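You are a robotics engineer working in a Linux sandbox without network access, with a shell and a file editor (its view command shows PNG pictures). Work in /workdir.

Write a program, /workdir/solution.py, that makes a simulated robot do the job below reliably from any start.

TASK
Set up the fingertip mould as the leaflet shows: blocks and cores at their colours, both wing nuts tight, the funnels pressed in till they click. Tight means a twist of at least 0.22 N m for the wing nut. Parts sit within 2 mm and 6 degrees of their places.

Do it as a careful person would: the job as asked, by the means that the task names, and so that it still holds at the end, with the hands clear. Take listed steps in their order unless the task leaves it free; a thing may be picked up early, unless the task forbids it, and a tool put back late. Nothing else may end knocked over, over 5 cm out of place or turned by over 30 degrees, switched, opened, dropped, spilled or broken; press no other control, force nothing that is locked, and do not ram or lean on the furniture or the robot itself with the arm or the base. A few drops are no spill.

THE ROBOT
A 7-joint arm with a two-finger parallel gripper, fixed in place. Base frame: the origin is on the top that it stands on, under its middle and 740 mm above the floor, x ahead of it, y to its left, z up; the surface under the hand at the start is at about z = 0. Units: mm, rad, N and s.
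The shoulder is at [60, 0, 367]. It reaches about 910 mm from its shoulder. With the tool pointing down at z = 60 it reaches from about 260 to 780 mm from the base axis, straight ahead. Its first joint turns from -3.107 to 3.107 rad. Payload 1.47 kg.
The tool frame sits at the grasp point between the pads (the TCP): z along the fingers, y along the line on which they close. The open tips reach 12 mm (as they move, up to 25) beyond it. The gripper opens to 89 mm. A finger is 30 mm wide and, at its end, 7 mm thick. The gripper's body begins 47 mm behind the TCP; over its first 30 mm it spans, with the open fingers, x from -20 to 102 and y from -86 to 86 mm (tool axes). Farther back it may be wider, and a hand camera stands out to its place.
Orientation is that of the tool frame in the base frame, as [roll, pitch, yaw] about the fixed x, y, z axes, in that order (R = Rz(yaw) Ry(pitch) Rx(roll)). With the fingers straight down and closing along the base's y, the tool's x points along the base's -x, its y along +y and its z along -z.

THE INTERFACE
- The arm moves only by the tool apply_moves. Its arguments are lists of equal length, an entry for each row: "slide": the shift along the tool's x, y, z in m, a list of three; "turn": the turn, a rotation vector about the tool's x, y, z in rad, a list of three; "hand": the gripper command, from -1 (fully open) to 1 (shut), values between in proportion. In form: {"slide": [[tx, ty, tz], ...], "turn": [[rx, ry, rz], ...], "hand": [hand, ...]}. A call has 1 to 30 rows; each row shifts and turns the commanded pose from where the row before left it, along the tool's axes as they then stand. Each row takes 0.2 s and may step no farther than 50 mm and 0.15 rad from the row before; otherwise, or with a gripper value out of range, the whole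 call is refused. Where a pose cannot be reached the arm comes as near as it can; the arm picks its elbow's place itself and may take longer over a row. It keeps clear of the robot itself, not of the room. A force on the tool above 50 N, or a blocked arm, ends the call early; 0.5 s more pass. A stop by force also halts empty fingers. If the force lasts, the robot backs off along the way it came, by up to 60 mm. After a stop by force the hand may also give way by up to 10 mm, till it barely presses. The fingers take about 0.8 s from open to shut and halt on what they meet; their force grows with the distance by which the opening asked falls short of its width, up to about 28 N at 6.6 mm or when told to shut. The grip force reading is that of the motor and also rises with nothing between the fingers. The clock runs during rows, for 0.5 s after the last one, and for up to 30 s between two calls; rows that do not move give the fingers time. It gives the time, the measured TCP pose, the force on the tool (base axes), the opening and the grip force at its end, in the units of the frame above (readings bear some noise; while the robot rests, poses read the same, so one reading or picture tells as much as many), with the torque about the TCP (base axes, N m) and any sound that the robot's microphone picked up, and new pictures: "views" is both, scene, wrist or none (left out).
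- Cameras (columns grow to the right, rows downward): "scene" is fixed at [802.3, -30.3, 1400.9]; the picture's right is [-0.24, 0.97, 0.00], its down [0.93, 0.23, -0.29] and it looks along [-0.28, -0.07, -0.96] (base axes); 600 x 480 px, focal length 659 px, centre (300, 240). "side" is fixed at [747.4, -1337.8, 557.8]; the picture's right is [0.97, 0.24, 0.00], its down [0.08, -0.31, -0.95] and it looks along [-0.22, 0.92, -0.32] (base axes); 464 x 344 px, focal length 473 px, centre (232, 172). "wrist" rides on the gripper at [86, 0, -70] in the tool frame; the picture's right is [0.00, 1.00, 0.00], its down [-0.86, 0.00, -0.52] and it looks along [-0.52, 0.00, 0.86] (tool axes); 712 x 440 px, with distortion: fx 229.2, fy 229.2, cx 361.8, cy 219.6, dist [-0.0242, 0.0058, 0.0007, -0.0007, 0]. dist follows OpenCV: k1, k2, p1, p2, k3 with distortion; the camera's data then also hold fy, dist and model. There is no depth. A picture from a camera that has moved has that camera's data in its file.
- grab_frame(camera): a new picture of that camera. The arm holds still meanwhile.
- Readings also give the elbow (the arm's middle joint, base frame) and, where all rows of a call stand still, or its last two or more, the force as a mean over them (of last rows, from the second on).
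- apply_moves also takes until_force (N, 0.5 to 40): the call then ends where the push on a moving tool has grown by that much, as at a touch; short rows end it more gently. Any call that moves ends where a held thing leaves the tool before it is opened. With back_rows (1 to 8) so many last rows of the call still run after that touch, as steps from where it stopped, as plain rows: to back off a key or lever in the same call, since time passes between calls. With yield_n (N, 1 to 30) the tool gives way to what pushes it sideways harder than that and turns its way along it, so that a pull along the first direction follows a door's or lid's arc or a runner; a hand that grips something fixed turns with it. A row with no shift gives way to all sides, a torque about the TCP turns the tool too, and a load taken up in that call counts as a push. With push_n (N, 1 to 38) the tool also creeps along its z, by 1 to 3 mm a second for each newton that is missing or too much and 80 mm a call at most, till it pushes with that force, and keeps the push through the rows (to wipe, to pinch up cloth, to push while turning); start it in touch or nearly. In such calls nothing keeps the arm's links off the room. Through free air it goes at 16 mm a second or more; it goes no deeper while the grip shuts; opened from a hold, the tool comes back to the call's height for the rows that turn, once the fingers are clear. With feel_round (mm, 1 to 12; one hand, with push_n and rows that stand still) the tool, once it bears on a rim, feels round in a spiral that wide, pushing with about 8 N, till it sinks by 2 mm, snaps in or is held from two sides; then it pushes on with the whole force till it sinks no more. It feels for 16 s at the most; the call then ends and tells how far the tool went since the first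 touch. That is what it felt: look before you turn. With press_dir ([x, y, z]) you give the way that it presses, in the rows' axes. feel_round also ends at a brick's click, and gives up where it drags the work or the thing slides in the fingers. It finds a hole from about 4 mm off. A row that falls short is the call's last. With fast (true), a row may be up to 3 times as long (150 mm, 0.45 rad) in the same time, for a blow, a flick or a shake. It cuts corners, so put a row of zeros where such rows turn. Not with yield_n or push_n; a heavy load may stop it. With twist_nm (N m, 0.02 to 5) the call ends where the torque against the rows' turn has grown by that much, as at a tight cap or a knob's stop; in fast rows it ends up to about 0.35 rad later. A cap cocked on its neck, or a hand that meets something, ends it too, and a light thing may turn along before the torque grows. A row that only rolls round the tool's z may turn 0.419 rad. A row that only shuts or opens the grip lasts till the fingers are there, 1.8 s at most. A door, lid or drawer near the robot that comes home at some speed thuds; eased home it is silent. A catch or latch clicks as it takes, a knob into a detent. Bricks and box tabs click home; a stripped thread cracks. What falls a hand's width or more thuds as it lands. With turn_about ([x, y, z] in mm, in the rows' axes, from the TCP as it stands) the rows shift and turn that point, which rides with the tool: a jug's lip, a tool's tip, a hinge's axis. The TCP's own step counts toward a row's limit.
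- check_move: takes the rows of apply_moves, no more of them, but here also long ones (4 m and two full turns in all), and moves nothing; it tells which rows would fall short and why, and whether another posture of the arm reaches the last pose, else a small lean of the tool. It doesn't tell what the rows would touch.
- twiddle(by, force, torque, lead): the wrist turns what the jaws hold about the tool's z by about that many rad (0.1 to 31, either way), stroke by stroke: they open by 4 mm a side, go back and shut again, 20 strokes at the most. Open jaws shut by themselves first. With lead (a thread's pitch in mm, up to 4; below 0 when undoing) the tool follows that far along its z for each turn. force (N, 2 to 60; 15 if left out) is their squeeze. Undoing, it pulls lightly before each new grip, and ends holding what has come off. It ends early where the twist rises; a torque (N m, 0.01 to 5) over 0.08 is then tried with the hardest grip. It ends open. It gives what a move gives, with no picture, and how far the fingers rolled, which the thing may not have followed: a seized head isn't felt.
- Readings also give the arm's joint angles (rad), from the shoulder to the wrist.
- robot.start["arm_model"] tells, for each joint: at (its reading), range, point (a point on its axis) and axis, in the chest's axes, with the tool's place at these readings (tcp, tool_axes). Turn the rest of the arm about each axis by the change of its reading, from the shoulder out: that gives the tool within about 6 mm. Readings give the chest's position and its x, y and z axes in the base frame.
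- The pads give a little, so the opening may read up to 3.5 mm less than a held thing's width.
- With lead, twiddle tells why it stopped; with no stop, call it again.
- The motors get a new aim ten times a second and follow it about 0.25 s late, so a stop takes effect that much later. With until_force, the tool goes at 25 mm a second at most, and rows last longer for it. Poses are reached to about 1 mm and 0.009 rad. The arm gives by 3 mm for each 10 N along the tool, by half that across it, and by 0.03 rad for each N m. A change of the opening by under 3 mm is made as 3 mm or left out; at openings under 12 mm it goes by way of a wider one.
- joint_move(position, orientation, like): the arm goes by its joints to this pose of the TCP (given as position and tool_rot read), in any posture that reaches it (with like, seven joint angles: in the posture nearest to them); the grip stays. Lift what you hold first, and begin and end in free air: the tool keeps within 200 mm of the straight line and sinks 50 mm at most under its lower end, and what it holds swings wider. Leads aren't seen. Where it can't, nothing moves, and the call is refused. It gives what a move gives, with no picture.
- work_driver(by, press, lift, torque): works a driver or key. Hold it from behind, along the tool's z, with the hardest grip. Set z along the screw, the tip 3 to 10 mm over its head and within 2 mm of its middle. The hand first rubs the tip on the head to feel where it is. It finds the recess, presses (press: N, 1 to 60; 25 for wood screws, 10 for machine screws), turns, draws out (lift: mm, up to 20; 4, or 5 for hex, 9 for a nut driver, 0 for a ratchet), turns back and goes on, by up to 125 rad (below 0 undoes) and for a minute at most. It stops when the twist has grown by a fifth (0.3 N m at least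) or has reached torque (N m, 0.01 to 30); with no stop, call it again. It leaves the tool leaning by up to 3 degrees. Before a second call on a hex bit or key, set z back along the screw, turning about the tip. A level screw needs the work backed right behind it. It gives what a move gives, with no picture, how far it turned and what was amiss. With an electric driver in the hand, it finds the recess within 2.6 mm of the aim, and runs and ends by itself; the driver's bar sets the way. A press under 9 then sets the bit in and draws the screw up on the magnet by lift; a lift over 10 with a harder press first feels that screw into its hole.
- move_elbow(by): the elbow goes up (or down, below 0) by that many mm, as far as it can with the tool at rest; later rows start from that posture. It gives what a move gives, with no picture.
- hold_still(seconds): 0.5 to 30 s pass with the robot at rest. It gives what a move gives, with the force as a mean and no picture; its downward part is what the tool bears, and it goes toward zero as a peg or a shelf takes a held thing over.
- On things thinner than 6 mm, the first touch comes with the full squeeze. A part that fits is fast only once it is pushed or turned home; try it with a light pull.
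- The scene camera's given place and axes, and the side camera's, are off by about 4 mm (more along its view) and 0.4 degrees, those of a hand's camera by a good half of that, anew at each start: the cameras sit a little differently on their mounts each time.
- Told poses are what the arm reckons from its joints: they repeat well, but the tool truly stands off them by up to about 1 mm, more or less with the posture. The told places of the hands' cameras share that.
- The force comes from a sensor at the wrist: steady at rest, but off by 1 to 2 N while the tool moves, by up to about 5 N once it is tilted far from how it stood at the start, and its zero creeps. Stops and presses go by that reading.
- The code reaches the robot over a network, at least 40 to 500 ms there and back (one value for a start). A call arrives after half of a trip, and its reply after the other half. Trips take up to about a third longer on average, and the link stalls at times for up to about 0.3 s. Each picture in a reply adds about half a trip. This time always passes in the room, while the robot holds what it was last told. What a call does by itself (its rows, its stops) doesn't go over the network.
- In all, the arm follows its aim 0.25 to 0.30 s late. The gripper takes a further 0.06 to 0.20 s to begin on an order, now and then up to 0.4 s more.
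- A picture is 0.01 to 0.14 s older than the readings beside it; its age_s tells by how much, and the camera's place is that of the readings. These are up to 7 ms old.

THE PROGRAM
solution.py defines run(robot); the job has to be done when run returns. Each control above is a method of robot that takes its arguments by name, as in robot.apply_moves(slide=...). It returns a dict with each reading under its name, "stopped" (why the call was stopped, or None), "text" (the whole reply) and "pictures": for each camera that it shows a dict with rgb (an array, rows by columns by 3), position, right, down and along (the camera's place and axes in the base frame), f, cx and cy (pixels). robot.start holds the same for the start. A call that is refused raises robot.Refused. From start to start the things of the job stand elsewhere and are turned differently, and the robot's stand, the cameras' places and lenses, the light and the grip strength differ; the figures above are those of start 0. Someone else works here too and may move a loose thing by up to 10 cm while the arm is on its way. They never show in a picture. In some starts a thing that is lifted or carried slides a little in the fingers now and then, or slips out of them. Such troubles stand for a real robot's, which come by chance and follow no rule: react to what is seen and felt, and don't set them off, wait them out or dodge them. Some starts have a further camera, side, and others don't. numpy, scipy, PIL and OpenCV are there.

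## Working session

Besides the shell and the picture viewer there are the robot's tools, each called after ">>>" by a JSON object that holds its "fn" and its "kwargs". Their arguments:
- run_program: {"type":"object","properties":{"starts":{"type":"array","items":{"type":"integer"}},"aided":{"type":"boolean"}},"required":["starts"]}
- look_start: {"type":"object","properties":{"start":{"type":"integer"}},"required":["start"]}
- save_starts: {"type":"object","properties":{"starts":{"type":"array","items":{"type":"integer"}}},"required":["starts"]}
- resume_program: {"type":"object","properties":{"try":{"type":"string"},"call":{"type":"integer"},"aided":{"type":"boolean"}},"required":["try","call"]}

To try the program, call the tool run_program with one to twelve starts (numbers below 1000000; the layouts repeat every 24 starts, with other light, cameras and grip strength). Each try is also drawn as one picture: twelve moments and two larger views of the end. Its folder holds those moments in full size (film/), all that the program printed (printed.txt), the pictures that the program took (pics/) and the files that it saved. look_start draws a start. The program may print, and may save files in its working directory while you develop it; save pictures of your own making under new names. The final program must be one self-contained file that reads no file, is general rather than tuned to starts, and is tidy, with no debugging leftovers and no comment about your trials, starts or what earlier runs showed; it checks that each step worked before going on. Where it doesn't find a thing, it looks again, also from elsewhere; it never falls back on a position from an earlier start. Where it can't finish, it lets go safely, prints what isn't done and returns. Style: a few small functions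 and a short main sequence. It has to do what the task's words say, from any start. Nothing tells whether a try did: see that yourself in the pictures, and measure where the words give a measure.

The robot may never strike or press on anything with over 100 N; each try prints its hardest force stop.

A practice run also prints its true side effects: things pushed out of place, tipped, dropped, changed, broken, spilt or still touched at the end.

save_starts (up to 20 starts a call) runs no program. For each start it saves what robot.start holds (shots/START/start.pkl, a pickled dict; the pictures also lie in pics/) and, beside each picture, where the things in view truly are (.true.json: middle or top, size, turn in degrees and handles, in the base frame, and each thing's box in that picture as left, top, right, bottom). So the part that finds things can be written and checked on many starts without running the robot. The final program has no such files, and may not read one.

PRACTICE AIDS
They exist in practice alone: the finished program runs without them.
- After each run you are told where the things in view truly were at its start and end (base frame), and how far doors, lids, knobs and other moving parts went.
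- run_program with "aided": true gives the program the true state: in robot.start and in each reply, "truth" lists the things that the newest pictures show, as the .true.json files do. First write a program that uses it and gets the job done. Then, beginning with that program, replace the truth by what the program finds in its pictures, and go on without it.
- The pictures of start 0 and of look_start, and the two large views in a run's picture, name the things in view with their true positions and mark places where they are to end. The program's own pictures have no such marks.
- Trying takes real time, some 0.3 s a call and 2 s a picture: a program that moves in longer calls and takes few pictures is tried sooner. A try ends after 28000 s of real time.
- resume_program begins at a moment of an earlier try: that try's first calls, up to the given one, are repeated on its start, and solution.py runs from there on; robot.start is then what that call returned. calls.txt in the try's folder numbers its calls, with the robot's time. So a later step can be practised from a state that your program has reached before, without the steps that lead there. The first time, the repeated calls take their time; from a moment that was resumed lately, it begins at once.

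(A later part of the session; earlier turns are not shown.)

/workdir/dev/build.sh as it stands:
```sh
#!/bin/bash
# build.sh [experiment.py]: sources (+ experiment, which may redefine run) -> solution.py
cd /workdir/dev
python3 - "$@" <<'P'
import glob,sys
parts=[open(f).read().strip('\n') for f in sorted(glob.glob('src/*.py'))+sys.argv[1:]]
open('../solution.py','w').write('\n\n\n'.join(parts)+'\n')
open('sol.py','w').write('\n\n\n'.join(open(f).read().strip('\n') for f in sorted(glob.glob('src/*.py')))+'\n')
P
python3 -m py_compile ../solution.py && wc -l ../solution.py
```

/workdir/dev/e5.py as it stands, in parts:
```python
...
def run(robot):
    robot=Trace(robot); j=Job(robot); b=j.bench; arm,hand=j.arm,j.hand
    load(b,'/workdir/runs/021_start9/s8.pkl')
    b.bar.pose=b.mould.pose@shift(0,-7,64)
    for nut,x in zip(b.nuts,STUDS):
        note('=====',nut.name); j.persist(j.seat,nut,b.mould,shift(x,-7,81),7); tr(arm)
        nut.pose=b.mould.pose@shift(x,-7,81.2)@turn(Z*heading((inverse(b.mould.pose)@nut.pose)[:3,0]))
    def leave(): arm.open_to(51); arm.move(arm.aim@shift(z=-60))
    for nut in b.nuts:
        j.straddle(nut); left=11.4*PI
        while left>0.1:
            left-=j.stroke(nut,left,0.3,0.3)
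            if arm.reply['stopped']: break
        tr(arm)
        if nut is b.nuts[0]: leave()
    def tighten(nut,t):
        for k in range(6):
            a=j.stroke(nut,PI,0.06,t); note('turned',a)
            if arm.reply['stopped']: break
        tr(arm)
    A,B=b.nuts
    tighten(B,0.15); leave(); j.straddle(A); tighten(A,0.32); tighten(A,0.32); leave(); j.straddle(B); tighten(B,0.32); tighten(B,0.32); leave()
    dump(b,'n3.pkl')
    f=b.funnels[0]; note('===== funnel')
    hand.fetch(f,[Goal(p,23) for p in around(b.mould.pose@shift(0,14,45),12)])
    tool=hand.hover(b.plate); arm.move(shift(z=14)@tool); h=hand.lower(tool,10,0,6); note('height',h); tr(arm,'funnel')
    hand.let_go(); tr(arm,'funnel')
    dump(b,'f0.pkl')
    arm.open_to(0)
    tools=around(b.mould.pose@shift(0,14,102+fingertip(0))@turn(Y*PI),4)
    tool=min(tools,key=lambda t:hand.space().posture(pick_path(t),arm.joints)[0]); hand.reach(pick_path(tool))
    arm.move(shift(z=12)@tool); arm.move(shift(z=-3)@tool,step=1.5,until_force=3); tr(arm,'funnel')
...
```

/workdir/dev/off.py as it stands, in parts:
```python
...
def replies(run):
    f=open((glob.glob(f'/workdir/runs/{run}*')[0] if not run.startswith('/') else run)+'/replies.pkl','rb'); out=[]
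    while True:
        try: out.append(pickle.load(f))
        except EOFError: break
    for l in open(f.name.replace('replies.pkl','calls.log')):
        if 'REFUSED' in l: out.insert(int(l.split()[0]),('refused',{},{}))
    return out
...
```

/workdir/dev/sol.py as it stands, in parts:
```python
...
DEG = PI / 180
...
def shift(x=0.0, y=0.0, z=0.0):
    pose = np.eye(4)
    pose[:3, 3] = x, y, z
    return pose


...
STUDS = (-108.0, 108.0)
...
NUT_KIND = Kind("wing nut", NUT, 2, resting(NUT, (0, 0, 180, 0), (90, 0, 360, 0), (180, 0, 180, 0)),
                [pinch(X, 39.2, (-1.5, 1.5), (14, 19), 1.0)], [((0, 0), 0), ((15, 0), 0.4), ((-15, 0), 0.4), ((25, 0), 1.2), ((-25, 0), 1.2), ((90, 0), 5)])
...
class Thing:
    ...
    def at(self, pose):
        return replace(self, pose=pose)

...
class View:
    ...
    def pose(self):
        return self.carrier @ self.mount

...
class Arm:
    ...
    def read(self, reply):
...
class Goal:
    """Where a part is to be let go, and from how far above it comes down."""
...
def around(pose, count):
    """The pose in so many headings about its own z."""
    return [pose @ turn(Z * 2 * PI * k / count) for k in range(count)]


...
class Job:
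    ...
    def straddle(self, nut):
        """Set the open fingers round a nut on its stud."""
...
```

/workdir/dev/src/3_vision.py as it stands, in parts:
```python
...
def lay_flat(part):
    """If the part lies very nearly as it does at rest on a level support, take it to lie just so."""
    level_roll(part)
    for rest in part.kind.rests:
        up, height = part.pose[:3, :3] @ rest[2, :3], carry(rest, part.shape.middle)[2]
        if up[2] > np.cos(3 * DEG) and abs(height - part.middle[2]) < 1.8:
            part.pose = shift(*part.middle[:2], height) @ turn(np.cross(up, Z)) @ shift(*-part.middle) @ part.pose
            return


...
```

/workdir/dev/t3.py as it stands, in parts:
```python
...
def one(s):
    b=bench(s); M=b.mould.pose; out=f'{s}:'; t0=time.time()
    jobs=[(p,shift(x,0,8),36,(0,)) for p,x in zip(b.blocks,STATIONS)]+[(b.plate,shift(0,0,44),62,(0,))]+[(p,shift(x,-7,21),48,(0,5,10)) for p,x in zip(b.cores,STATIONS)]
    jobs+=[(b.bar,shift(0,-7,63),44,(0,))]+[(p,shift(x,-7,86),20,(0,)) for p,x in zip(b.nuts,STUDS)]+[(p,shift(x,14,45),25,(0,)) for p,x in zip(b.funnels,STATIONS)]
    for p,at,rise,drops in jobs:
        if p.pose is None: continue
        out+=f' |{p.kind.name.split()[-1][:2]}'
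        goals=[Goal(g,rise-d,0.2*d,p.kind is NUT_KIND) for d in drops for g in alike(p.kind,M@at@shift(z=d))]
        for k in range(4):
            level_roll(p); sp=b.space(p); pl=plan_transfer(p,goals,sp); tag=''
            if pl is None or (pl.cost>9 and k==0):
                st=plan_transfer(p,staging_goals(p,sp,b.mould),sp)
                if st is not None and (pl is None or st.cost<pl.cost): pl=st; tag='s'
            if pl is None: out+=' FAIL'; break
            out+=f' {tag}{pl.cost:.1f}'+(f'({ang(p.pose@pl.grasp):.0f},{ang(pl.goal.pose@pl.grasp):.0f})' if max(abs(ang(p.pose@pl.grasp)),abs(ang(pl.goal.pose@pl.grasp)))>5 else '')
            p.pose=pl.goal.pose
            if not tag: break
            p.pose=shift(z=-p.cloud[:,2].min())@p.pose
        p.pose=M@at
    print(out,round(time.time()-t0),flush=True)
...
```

View /workdir/view/a.png

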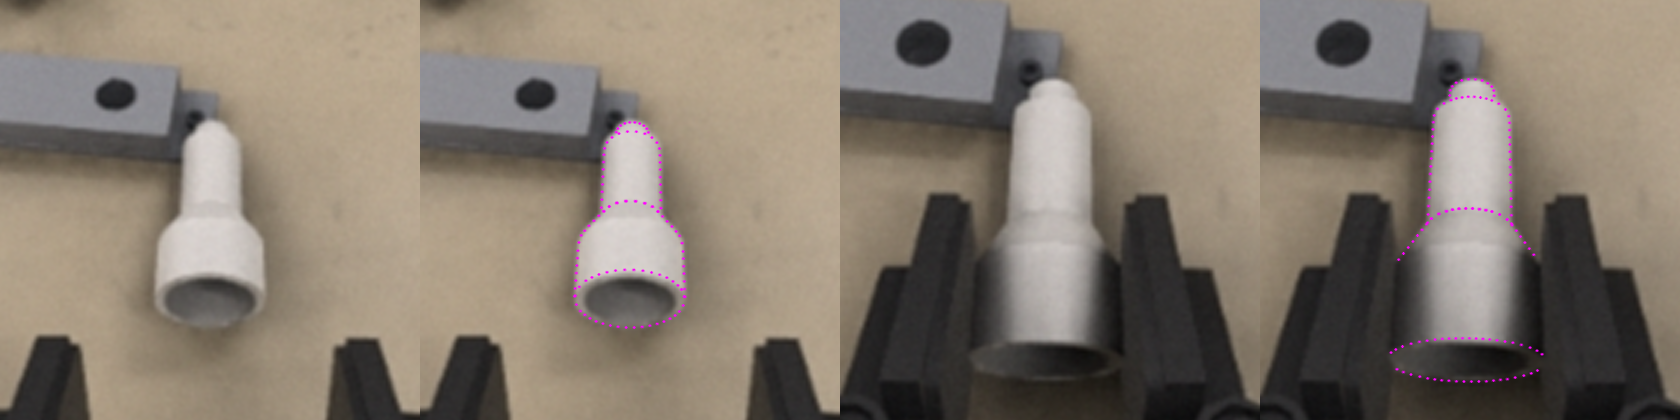

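```bash
cd /workdir/dev; python3 - <<'P'
p='src/3_vision.py'; s=open(p).read()
s=s.replace("if up[2] > np.cos(3 * DEG) and","if up[2] > np.cos(min(3 * DEG, 1.1 / part.shape.radius + 0.003)) and")
open(p,'w').write(s)
p='e5.py'; s=open(p).read()
s=s.replace('021_start9','021_start8')
a=s.index("    for nut,x in zip(b.nuts,STUDS):"); b=s.index("    f=b.funnels[0]"); c=s.index("    j.straddle(B)\n")
s=s[:a]+s[b:c]+s[a:b]+s[c:]
open(p,'w').write(s)
P
./build.sh trace.py e5.py
```

```text
1502 ../solution.py
```

>>> {"fn": "resume_program", "kwargs": {"try": "021_start8", "call": 231, "aided": true}}

```text
start 8: the program ran to its end; ended at 962 s after 331 calls; force stops 0; side effects: ft nut1 is still touched; picture: runs/030_start8/film.png
truly, at the start (base frame, mm): cavity block middle [235.0, 360.0, 18.0], turned -86.0 degrees; finger core middle [206.0, 143.0, 21.0], turned 106.0 degrees; cavity block middle [179.0, 443.0, 18.0], turned -60.0 degrees; finger core middle [369.0, 462.0, 21.0], turned 20.0 degrees; cavity block middle [52.0, 251.0, 18.0], turned 20.0 degrees; finger core middle [217.0, 260.0, 21.0], turned 71.0 degrees; core plate middle [425.0, 280.0, 16.0], turned -90.0 degrees; keeper bar middle [425.0, -120.0, 17.0], turned -90.0 degrees; wing nut middle [181.0, -40.0, 9.0], turned 114.0 degrees; wing nut middle [166.0, -159.0, 9.0], turned 56.0 degrees; pouring funnel middle [290.0, -159.0, 11.0], turned 178.0 degrees; pouring funnel middle [387.0, -217.0, 11.0], turned -21.0 degrees; pouring funnel middle [436.0, -329.0, 11.0], turned -150.0 degrees
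truly, at the end (base frame, mm): cavity block middle [310.0, 140.0, 26.0], turned -90.0 degrees; cavity block middle [310.0, 80.0, 26.0], turned 90.0 degrees; cavity block middle [310.0, 20.0, 26.0], turned -90.0 degrees; core plate middle [311.0, 80.0, 48.0], turned -90.0 degrees; keeper bar middle [303.0, 80.0, 69.0], turned 90.0 degrees; wing nut middle [303.0, 188.0, 85.0], turned -58.0 degrees; wing nut middle [303.0, -28.0, 85.0], turned -143.0 degrees; pouring funnel middle [290.0, -159.0, 11.0], turned 178.0 degrees; pouring funnel middle [325.0, 80.0, 74.0], turned 19.0 degrees; pouring funnel middle [436.0, -329.0, 11.0], turned -150.0 degrees; leaflet middle [581.0, 70.0, 133.0], turned -91.0 degrees
```

```bash
cd /workdir/dev; cat > lg.sh <<'E'
#!/bin/bash
# lg.sh run : condensed call log
cat /workdir/runs/$1*/calls.log | sed 's/the commanded pose.*//; s/d=.0.0,0.0,0.0. //; s/.mean force[^]]*\].//; s/stopped in row/stop/; s/the force on the tool changed by as much as was asked//; s/the torque grew by the amount asked//; s/apply //; s/\.0,/,/g; s/\.0\]/]/g; s/array//' | cut -c1-190
E
chmod +x lg.sh; cat ../runs/030_start8/printed.txt; ./lg.sh 030 | awk '/===== wing/{exit} 1' | grep -v "joint  ->" | tail -42;  ./lg.sh 030 | grep -A1 "twist_nm=\(0.[4-9]\|1\|0.25\)" | grep -v "^--"; ./lg.sh 030 | tail -3
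```

```text
15 n=1 h=1.0 -> [365.2,-230.6,29.5] [1.6,-0.3,0.8] [-0.01,0.24,0.12] 26.9 []
  # fit funnel 0.55 [-0.06  0.18 -0.16] [-0.11 -0.3   0.03]
  # fit funnel 0.56 [ 0.11  0.18 -0.45] [-0.21 -0.74  0.01]
16 until_force=20 n=5 d=[35,0,-28.3] h=1.0 -> [364.3,-230,74.3] [1.4,-0.1,0.3] [0,0.19,0.1] 26.9 
21 n=1 h=1.0 -> [335.6,87.1,125] [0.4,0,0.1] [0.01,0.03,-0.01] 26.9 []
  # fit funnel 0.35 [ 0.01  0.   -0.01] [-0. -0.  0.]
  # fit funnel 0.36 [ 0.25  0.01 -0.29] [-0.01 -0.8   0.01]
  # fit core plate 0.75 [ 0.73  0.26 -0.31] [0.07 0.01 0.06]
22 n=1 d=[5.3,0.2,7.7] h=1.0 -> [336,87.1,115.5] [0.4,0,0.1] [0,0.02,-0.01] 26.9 
23 until_force=10 n=1 d=[2,0,3.5] h=1.0 -> [336.5,87.6,111.4] [0.3,0.2,0] [-0.03,0.03,0.01] 26.9 
24 until_force=6 n=7 d=[5,0,8.7] h=1.0 -> [336.6,87.6,103.1] [0.1,-0.2,0.9] [0.02,0.04,-0.03] 26.9 ["stop 7: ; 
  # height 1.613325751543158
25 n=1 h=1.0 -> [336.6,87.6,103.1] [0.1,-0.1,0.7] [0.02,0.02,-0.02] 26.9 []
  # ([303, 80, 69], 90, 0, [64, 74]) ([325, 81, 75], 19, 0, [46, 103])
26 n=1 h=0.17 -> [336.6,87.6,103.1] [0.3,-0.1,0.2] [0.02,0.03,-0.02] 36.8 []
27 n=4 d=[0,0,-60] h=0.17 -> [362,102.4,155] [0.2,-0.3,0.1] [0.04,0.02,-0.02] 36.8 
28 n=1 h=0.17 -> [362.1,102.3,154.8] [0.2,-0.2,0.1] [0.02,0.02,-0.02] 36.8 []
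  # ([303, 80, 69], 90, 0, [64, 74]) ([325, 81, 75], 19, 0, [46, 103])
29 n=1 h=1.0 -> [362.1,102.3,154.7] [0.2,-0.1,0.1] [0.01,0.03,-0.02] 0.0 []
31 n=2 d=[0,0,48] h=1.0 -> [323.6,80.2,138] [0.8,-0.1,0.3] [0.02,0.12,0.01] 0.0 
32 until_force=3 n=11 d=[0,0,15] h=1.0 -> [323.8,80.5,127.6] [0.6,-0.1,0.8] [0,0.12,0.01] 0.0 ["stop 10: ; 
33 n=1 h=1.0 -> [323.8,80.5,127.6] [0.8,-0.2,0.7] [0,0.14,0] 0.0 []
  # ([303, 80, 69], 90, 0, [64, 74]) ([325, 80, 75], 19, 0, [46, 103])
34 n=1 d=[0,0,1] h=1.0 -> [323.9,80.5,127.5] [-0.1,-0.3,3.1] [-0.01,0.16,0.01] 0.0 
35 n=1 d=[0,0,1] h=1.0 -> [324.1,80.6,127.5] [-1.1,-0.5,6.1] [-0.02,0.22,0.01] 0.0 
36 n=1 d=[0,0,1] h=1.0 -> [324.3,80.7,127.5] [-2.1,-0.8,9] [-0.03,0.28,0] 0.0 
37 n=1 d=[0,0,1] h=1.0 -> [324.4,80.3,127.4] [-2.9,-0.1,11.6] [0.02,0.33,0.01] 0.0 
38 n=1 d=[0,0,1] h=1.0 -> [324.4,80.9,127.3] [-2.9,-1.5,14.3] [-0.03,0.36,-0.01] 0.0 
39 n=1 d=[0,0,1] h=1.0 -> [324.8,80.6,127.3] [-4.4,-0.6,17.5] [-0.01,0.42,0.01] 0.0 
40 n=1 d=[0,0,1] h=1.0 -> [324.8,80.8,127.2] [-4.6,-1,19.8] [-0.01,0.44,0] 0.0 
41 n=1 d=[0,0,1] h=1.0 -> [325,81.1,127.3] [-5.2,-1,22.4] [-0.01,0.47,-0.01] 0.0 
42 n=1 d=[0,0,1] h=1.0 -> [325.5,81.7,127.1] [-6,-0.7,24.9] [0,0.5,-0.02] 0.0 
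43 n=1 d=[0,0,1] h=1.0 -> [325.6,81.6,127.1] [-6,-0.5,25.1] [0.01,0.52,0.01] 0.0 
44 n=1 d=[0,0,1] h=1.0 -> [324.7,81.2,126.3] [-8.2,-1.8,27.8] [-0.03,0.49,0] 0.0 ['heard: snap']
45 n=1 d=[0,0,1] h=1.0 -> [324.8,81.2,126.2] [-10.8,-1.7,32.7] [-0.03,0.55,-0.01] 0.0 
46 n=1 d=[0,0,1] h=1.0 -> [324.7,81.3,126.2] [-10.2,-3.5,35] [-0.07,0.56,0.02] 0.0 
47 n=1 d=[0,0,1] h=1.0 -> [324.8,81.2,126.2] [-12.7,-2.4,38.8] [-0.07,0.63,-0.01] 0.0 
48 n=1 h=1.0 -> [324.9,81.2,126.2] [-12.8,-2.4,38.8] [-0.06,0.62,-0.01] 0.0 []
  # ([303, 80, 69], 90, 0, [64, 74]) ([325, 81, 74], 19, 1, [45, 103])
49 n=2 d=[0,0,-60] h=1.0 -> [323,80.5,173.2] [0.4,-0.1,-0.1] [0.02,0.06,0] 0.0 
50 n=1 h=1.0 -> [323.4,80.5,173.6] [0.5,0,-0.1] [0,0.08,0] 0.0 []
  # ([303, 80, 69], 90, 0, [64, 74]) ([325, 80, 74], 19, 0, [45, 102])
290 twist_nm=0.4 n=30 h=1.0 t=[0,0,1.79] -> [302.7,-28.1,102.2] [0.2,0,0.1] [-0.03,0.1,-0.22] 16.0 ['stop 3: ; 
  # turned 0.03300000000000014
295 twist_nm=0.5 n=30 h=1.0 t=[0,0,1.79] -> [303,-27.4,103.2] [0.5,-0.3,-0.1] [-0.03,0.15,-0.11] 16.0 ['stop 3: ; 
  # turned 0.05600000000000005
300 twist_nm=0.6 n=30 h=1.0 t=[0,0,1.79] -> [302.9,-27.8,103.4] [0.3,0,0.5] [0,0.1,-0.23] 16.0 ['stop 3: ; 
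  # turned 0.03799999999999981
305 twist_nm=0.7 n=30 h=1.0 t=[0,0,1.79] -> [302.8,-27.8,103.3] [0.4,-0.3,0.4] [0.04,0.06,-0.11] 16.0 ['stop 3: ; 
  # turned 0.0640000000000005
310 twist_nm=0.8 n=30 h=1.0 t=[0,0,1.79] -> [302.9,-27.9,103.2] [1,-0.5,0] [-0.05,0.16,0.13] 16.0 ['stop 3: ; 
  # turned 0.09600000000000009
315 twist_nm=1.0 n=30 h=1.0 t=[0,0,1.79] -> [302.9,-27.9,103] [0.7,0.3,0.3] [-0.03,0.06,0.12] 16.3 ['stop 7: ; 
  # turned 0.30899999999999994
320 twist_nm=1.2 n=30 h=1.0 t=[0,0,1.79] -> [302.9,-27.8,102.9] [0.1,-2.5,1] [-0.04,0.16,0.81] 17.3 ['stop 7: ; 
  # turned 0.21500000000000008
330 twist_nm=0.25 n=30 h=1.0 t=[0,0,1.79] -> [302.8,188.6,103.1] [1,0.1,0.4] [-0.07,0.07,-0.07] 16.0 ['stop 2: ; 
  # turned 0.020999999999999908
  # turned 0.020999999999999908
331 n=1 h=1.0 -> [302.8,188.6,103.1] [0.8,-0.3,0.9] [-0.12,0.07,0.01] 16.0 []
  # ([303, 80, 69], 90, 0, [64, 74]) ([303, 188, 85], -58, 0, [74, 96]) ([303, -28, 85], -143, 0, [74, 96])
```

```bash
cd /workdir/dev
python3 - <<'P'
from off import *
R=replies('030_start8'); print({k:v for k,v in R[44][2].items() if k not in('truth','pictures','text')})
p='t3.py'; s=open(p).read()
s=s.replace("shift(x,-7,21),48,(0,5,10)","shift(x,-7,22),46,(0,)").replace("shift(0,-7,63),44","shift(0,-7,64),40").replace("shift(x,-7,86),20","shift(x,-7,81),23")
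s=s.replace("Goal(g,rise-d,0.2*d,p.kind is NUT_KIND) for d in drops for g in alike(p.kind,M@at@shift(z=d))","Goal(g,rise) for g in around(M@at,12 if p.kind is NUT_KIND else p.kind.turns)")
open(p,'w').write(s)
P
OMP_NUM_THREADS=1 timeout 570 python3 t3.py | sed 's/ |/|/g'
```

```text
{'stopped': None, 'clock': 482.2, 'position': [324.7, 81.2, 126.3], 'tool_rot': [3.141, 0.007, 0.002], 'force': [-8.2, -1.8, 27.8], 'wrist_torque': [-0.03, 0.49, 0.0], 'grip_width': 0.0, 'grasp_force': 22.0, 'joint angles': [0.335, -0.157, -0.044, 2.927, -0.014, 0.377, 0.304], 'elbow': [67.0, 0.0, 665.0], "joints allow a turn about the tool's z of": [2.793, -3.491], 'chest position': [-0.1, 0.1, 366.9], 'chest axes': [[1.0, 0.0, 0.0003], [0.0, 1.0, 0.0001], [-0.0003, -0.0001, 1.0]], 'heard': 'snap'}
1:|bl 1.5|bl 1.5|bl 1.5|pl 1.4|co 0.8|co 2.9(16,15)|co 0.8|ba FAIL|nu 3.1(-28,60)|nu s7.6 4.9(-30,60)|fu FAIL|fu s2.5(-9,-9) 2.4(-21,60) 20
0:|bl 3.0|bl s2.1(31,30) 1.5|bl 1.5|pl 1.4|co 1.1|co 1.2|co 1.0|ba 1.7|nu 5.8(-30,60)|nu 6.6(59,-30)|fu FAIL|fu 3.5(58,-45)|fu 0.4 29
2:|bl 3.1|bl s3.0(45,45) 1.5|bl 1.6|pl 1.4|co 0.8|co 1.0|co 1.1|ba 1.7|nu 5.0(-31,60)|nu s4.6(-7,58) 0.7(-10,15)|fu s1.5(17,16) 2.4(-21,60)|fu FAIL|fu s4.3(-8,-9) 2.7(-36,45) 29
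3:|bl 2.8|bl 3.8(15,15)|bl 1.7|pl 1.5(8,8)|co 1.0|co 0.8|co 1.9(-7,-8)|ba 1.7|nu s6.5 5.5(-30,60)|nu 7.8(-31,60)|fu 2.3(-21,60)|fu FAIL 25
4:|bl 2.2(8,8)|bl 4.2(30,30)|bl 1.5|pl 1.4|co 0.8|co FAIL|co 0.8|ba 2.7(-8,-7)|nu s6.1 4.9(-30,60)|nu 6.7(-30,60)|fu FAIL|fu 2.4(-20,60)|fu 2.6(58,-22) 25
5:|bl 3.5|bl 3.4|bl 5.2(37,37)|pl 1.4|co 2.4|co 1.1|co 1.2|ba 2.1|nu 5.0(36,-53)|nu 4.5(-38,52)|fu 5.6(-28,52)|fu FAIL|fu s1.1 2.5(-28,53) 32
6:|bl 1.7|bl 4.3(-8,-7)|bl 2.6|pl 1.4|co 0.8|co 2.0|co 2.0|ba 1.7|nu 5.8(-29,60)|nu 5.3(-30,60)|fu s0.8 2.4(-21,60)|fu 5.7(51,-30)|fu 2.8(52,-30) 22
7:|bl 3.2|bl s2.4(-31,-30) 1.5|bl 2.7|pl 1.4|co 1.0|co 0.8|co 1.8(-7,-8)|ba 2.1|nu 4.8(-30,60)|nu 5.7(30,-60)|fu 2.3(-21,60)|fu FAIL|fu FAIL 38
8:|bl 1.8|bl 2.3|bl s1.1(-8,-8) 2.7|pl 1.8(7,7)|co 2.9|co 1.8(-7,-8)|co 2.1(-7,-8)|ba 3.2|nu 5.7(37,-52)|nu 4.8(-30,60)|fu 4.0(-29,53)|fu 2.3(-21,60)|fu FAIL 41
10:|bl 2.2(7,7)|bl s3.3(45,45) 1.5|bl 1.5|pl 1.4|co 0.8|co 1.6(8,8)|co 0.8|ba 4.6(45,45)|nu 5.7(-29,60)|nu 0.5|fu 4.1(28,-53)|fu 2.3(-21,60)|fu 2.7(59,-23) 20
9:|bl 1.8|bl 2.3|bl s1.7(-22,-22) 2.7|pl 1.8(7,8)|co 1.2|co 1.8(-7,-7)|co 2.0(-7,-7)|ba 3.2|nu s7.5(-8,58) 0.7(-3,22)|nu 4.7(-28,60)|fu 2.4(-21,60)|fu 3.0(61,-22)|fu FAIL 48
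11:|bl 1.5|bl 1.6|bl 1.5|pl 1.4|co 0.8|co 4.3(24,23)|co 0.8|ba 2.1|nu s7.2(-7,58) 0.7(-3,22)|nu FAIL|fu s0.9 2.4(-21,60)|fu FAIL|fu 2.7(-29,52) 27
13:|bl 1.5|bl 3.4(23,22)|bl s6.7(61,-30) 5.8(-38,52)|pl 1.4|co 0.8|co 2.9(14,15)|co 0.8|ba 3.5(37,37)|nu 5.2(-38,53)|nu 5.5(30,-60)|fu FAIL|fu FAIL|fu 3.6(29,-53) 20
12:|bl 1.8|bl 2.3|bl 3.6(-7,-7)|pl 2.2(8,7)|co 2.9|co 1.8(-7,-7)|co 2.2(-8,-7)|ba 3.2|nu 4.1(60,-30)|nu 4.3(-36,52)|fu s1.2 3.2(-21,60)|fu s2.3(24,24) 2.5(-21,60)|fu FAIL 39
14:|bl 3.6(8,8)|bl s1.9(-23,-22) 1.5|bl 2.4|pl 2.0|co 0.8|co 0.8|co 0.8|ba 4.2|nu 5.8(-30,60)|nu 5.7(-30,60)|fu s2.3 2.4(-21,60)|fu s0.8 2.4(-21,60)|fu s0.8 2.6(-28,53) 26
15:|bl 3.1|bl 5.0(39,37)|bl 2.8|pl 1.4|co 1.2|co 1.1|co 2.3|ba 1.7|nu 0.5|nu 4.6(-27,60)|fu 2.3(-21,60)|fu 2.3(-21,60)|fu s5.0(-22,-9) 2.5(-28,52) 30
16:|bl 2.8|bl 5.5(37,38)|bl 1.8|pl 1.4|co 0.8|co 1.1|co 0.9|ba 2.1|nu 5.2(-30,60)|nu FAIL|fu 4.6(-21,60)|fu FAIL|fu 0.4 25
17:|bl 2.7|bl 3.5|bl 1.5|pl 1.4|co 1.1|co 0.8|co 1.0|ba 2.1|nu s6.3 4.8(-30,60)|nu 4.7(30,-60)|fu s0.8 2.4(-21,60)|fu s1.1(-10,-9) 2.4(-21,60)|fu s0.9(11,-9) 2.6(-28,52) 22
18:|bl 1.5|bl s2.0(15,15) 1.5|bl 1.5|pl 1.5|co 0.8|co 1.5(8,8)|co 0.8|ba 3.5(37,37)|nu 5.2(-37,53)|nu 6.4(-29,60)|fu 2.7(-21,60)|fu 2.7(-21,60)|fu 6.9(21,-60) 20
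19:|bl 2.5|bl s2.2(-30,-30) 1.5|bl 1.8|pl 2.0|co 0.8|co 1.2|co 0.8|ba 2.1|nu 5.2(-30,60)|nu 6.6(58,-30)|fu 5.3(-29,53)|fu s0.7 2.4(-21,60)|fu 6.4(43,-37) 28
20:|bl 2.1|bl 2.2|bl 4.5(15,15)|pl 1.9(8,8)|co 1.6|co 1.8(-7,-8)|co s0.8 s0.6 s0.6 s0.6|ba 3.2|nu s8.4 4.9(-30,60)|nu 5.6(-30,60)|fu s2.7 2.5(-21,60)|fu 2.1(-20,60)|fu 7.6(43,-60) 37
21:|bl 1.5|bl 4.4(30,30)|bl 1.5|pl 1.6|co 0.8|co 2.3(8,7)|co 0.8|ba 3.5(45,45)|nu 5.6(61,-30)|nu 5.7(-30,60)|fu s2.0(-24,-24) 2.4(-21,60)|fu 2.4(-20,60)|fu 2.6(-28,53) 21
23:|bl 2.8|bl 2.7|bl 1.5|pl 1.4|co 1.2|co 1.1|co 0.9|ba 2.1|nu 4.3(-28,60)|nu 5.2(-31,60)|fu s0.8 2.4(-21,60)|fu FAIL|fu 2.4(-28,52) 21
22:|bl 1.5|bl 1.5|bl 1.6|pl 1.4|co 0.8|co 0.8|co FAIL|ba 2.4|nu 7.1(30,-60)|nu 5.1(29,-60)|fu 2.5(-21,60)|fu 2.5(-22,60)|fu 0.6 28
```

```bash
cd /workdir/dev; ls -la . src; cat build.sh; wc -l src/*
```

```text
.:
total 304
drwxr-xr-x 3 agent agent  4096 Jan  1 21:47 .
drwxr-xr-x 9 agent agent  4096 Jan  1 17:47 ..
-rw-r--r-- 1 agent agent  1259 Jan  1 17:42 P1.pkl
-rwxr-xr-x 1 agent agent   477 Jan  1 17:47 build.sh
-rw-r--r-- 1 agent agent  1657 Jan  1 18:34 bundle.py
-rw-r--r-- 1 agent agent  9201 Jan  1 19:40 cals.pkl
-rw-r--r-- 1 agent agent  1060 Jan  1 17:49 e1.py
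-rw-r--r-- 1 agent agent   347 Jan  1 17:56 e2.py
-rw-r--r-- 1 agent agent   711 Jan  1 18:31 e3.py
-rw-r--r-- 1 agent agent   632 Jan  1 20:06 e4.py
-rw-r--r-- 1 agent agent  2140 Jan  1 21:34 e5.py
-rw-r--r-- 1 agent agent 55354 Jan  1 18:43 found.pkl
-rwxr-xr-x 1 agent agent   343 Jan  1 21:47 lg.sh
-rw-r--r-- 1 agent agent  2028 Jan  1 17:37 lib0.py
-rw-r--r-- 1 agent agent   685 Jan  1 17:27 lst.py
-rw-r--r-- 1 agent agent  2671 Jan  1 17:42 m1.py
-rw-r--r-- 1 agent agent  1322 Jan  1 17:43 m2.py
-rw-r--r-- 1 agent agent  2469 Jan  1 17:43 m3.py
-rw-r--r-- 1 agent agent   776 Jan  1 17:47 m4.py
-rw-r--r-- 1 agent agent  6184 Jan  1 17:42 meas.py
-rw-r--r-- 1 agent agent   495 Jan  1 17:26 montage.py
-rw-r--r-- 1 agent agent  1091 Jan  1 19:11 n1.py
-rw-r--r-- 1 agent agent   612 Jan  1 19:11 n2.py
-rw-r--r-- 1 agent agent  1205 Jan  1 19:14 n3.py
-rw-r--r-- 1 agent agent   399 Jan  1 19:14 n4.py
-rw-r--r-- 1 agent agent   982 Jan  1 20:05 n5.py
-rw-r--r-- 1 agent agent   642 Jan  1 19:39 n6.py
-rw-r--r-- 1 agent agent  1135 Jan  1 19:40 n7.py
-rw-r--r-- 1 agent agent   498 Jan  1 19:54 n8.py
-rw-r--r-- 1 agent agent  3493 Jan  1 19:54 off.py
-rw-r--r-- 1 agent agent 71605 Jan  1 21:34 sol.py
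drwxr-xr-x 2 agent agent  4096 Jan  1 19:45 src
-rw-r--r-- 1 agent agent   473 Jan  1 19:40 t1.py
-rw-r--r-- 1 agent agent  1080 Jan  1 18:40 t2.py
-rw-r--r-- 1 agent agent  1906 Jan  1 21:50 t3.py
-rw-r--r-- 1 agent agent   362 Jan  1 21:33 t5.py
-rw-r--r-- 1 agent agent   772 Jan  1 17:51 t_col.py
-rw-r--r-- 1 agent agent   338 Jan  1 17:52 t_m.py
-rw-r--r-- 1 agent agent  3432 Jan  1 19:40 trace.py
-rw-r--r-- 1 agent agent   538 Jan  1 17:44 truth.py
-rw-r--r-- 1 agent agent  2000 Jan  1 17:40 vis.py

src:
total 92
drwxr-xr-x 2 agent agent  4096 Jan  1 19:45 .
drwxr-xr-x 3 agent agent  4096 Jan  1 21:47 ..
-rw-r--r-- 1 agent agent  5198 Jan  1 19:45 1_geometry.py
-rw-r--r-- 1 agent agent  5999 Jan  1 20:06 2_shapes.py
-rw-r--r-- 1 agent agent 15852 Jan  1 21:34 3_vision.py
-rw-r--r-- 1 agent agent 10932 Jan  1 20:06 4_kinematics.py
-rw-r--r-- 1 agent agent  5408 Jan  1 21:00 5_arm.py
-rw-r--r-- 1 agent agent 10199 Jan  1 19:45 6_bench.py
-rw-r--r-- 1 agent agent  8005 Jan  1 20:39 7_planning.py
-rw-r--r-- 1 agent agent  6359 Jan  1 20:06 8_skills.py
-rw-r--r-- 1 agent agent  3637 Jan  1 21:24 9_job.py
#!/bin/bash
# build.sh [experiment.py]: sources (+ experiment, which may redefine run) -> solution.py
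cd /workdir/dev
python3 - "$@" <<'P'
import glob,sys
parts=[open(f).read().strip('\n') for f in sorted(glob.glob('src/*.py'))+sys.argv[1:]]
open('../solution.py','w').write('\n\n\n'.join(parts)+'\n')
open('sol.py','w').write('\n\n\n'.join(open(f).read().strip('\n') for f in sorted(glob.glob('src/*.py')))+'\n')
P
python3 -m py_compile ../solution.py && wc -l ../solution.py
  143 src/1_geometry.py
  118 src/2_shapes.py
  277 src/3_vision.py
  210 src/4_kinematics.py
  102 src/5_arm.py
  176 src/6_bench.py
  157 src/7_planning.py
  132 src/8_skills.py
   77 src/9_job.py
 1392 total
```

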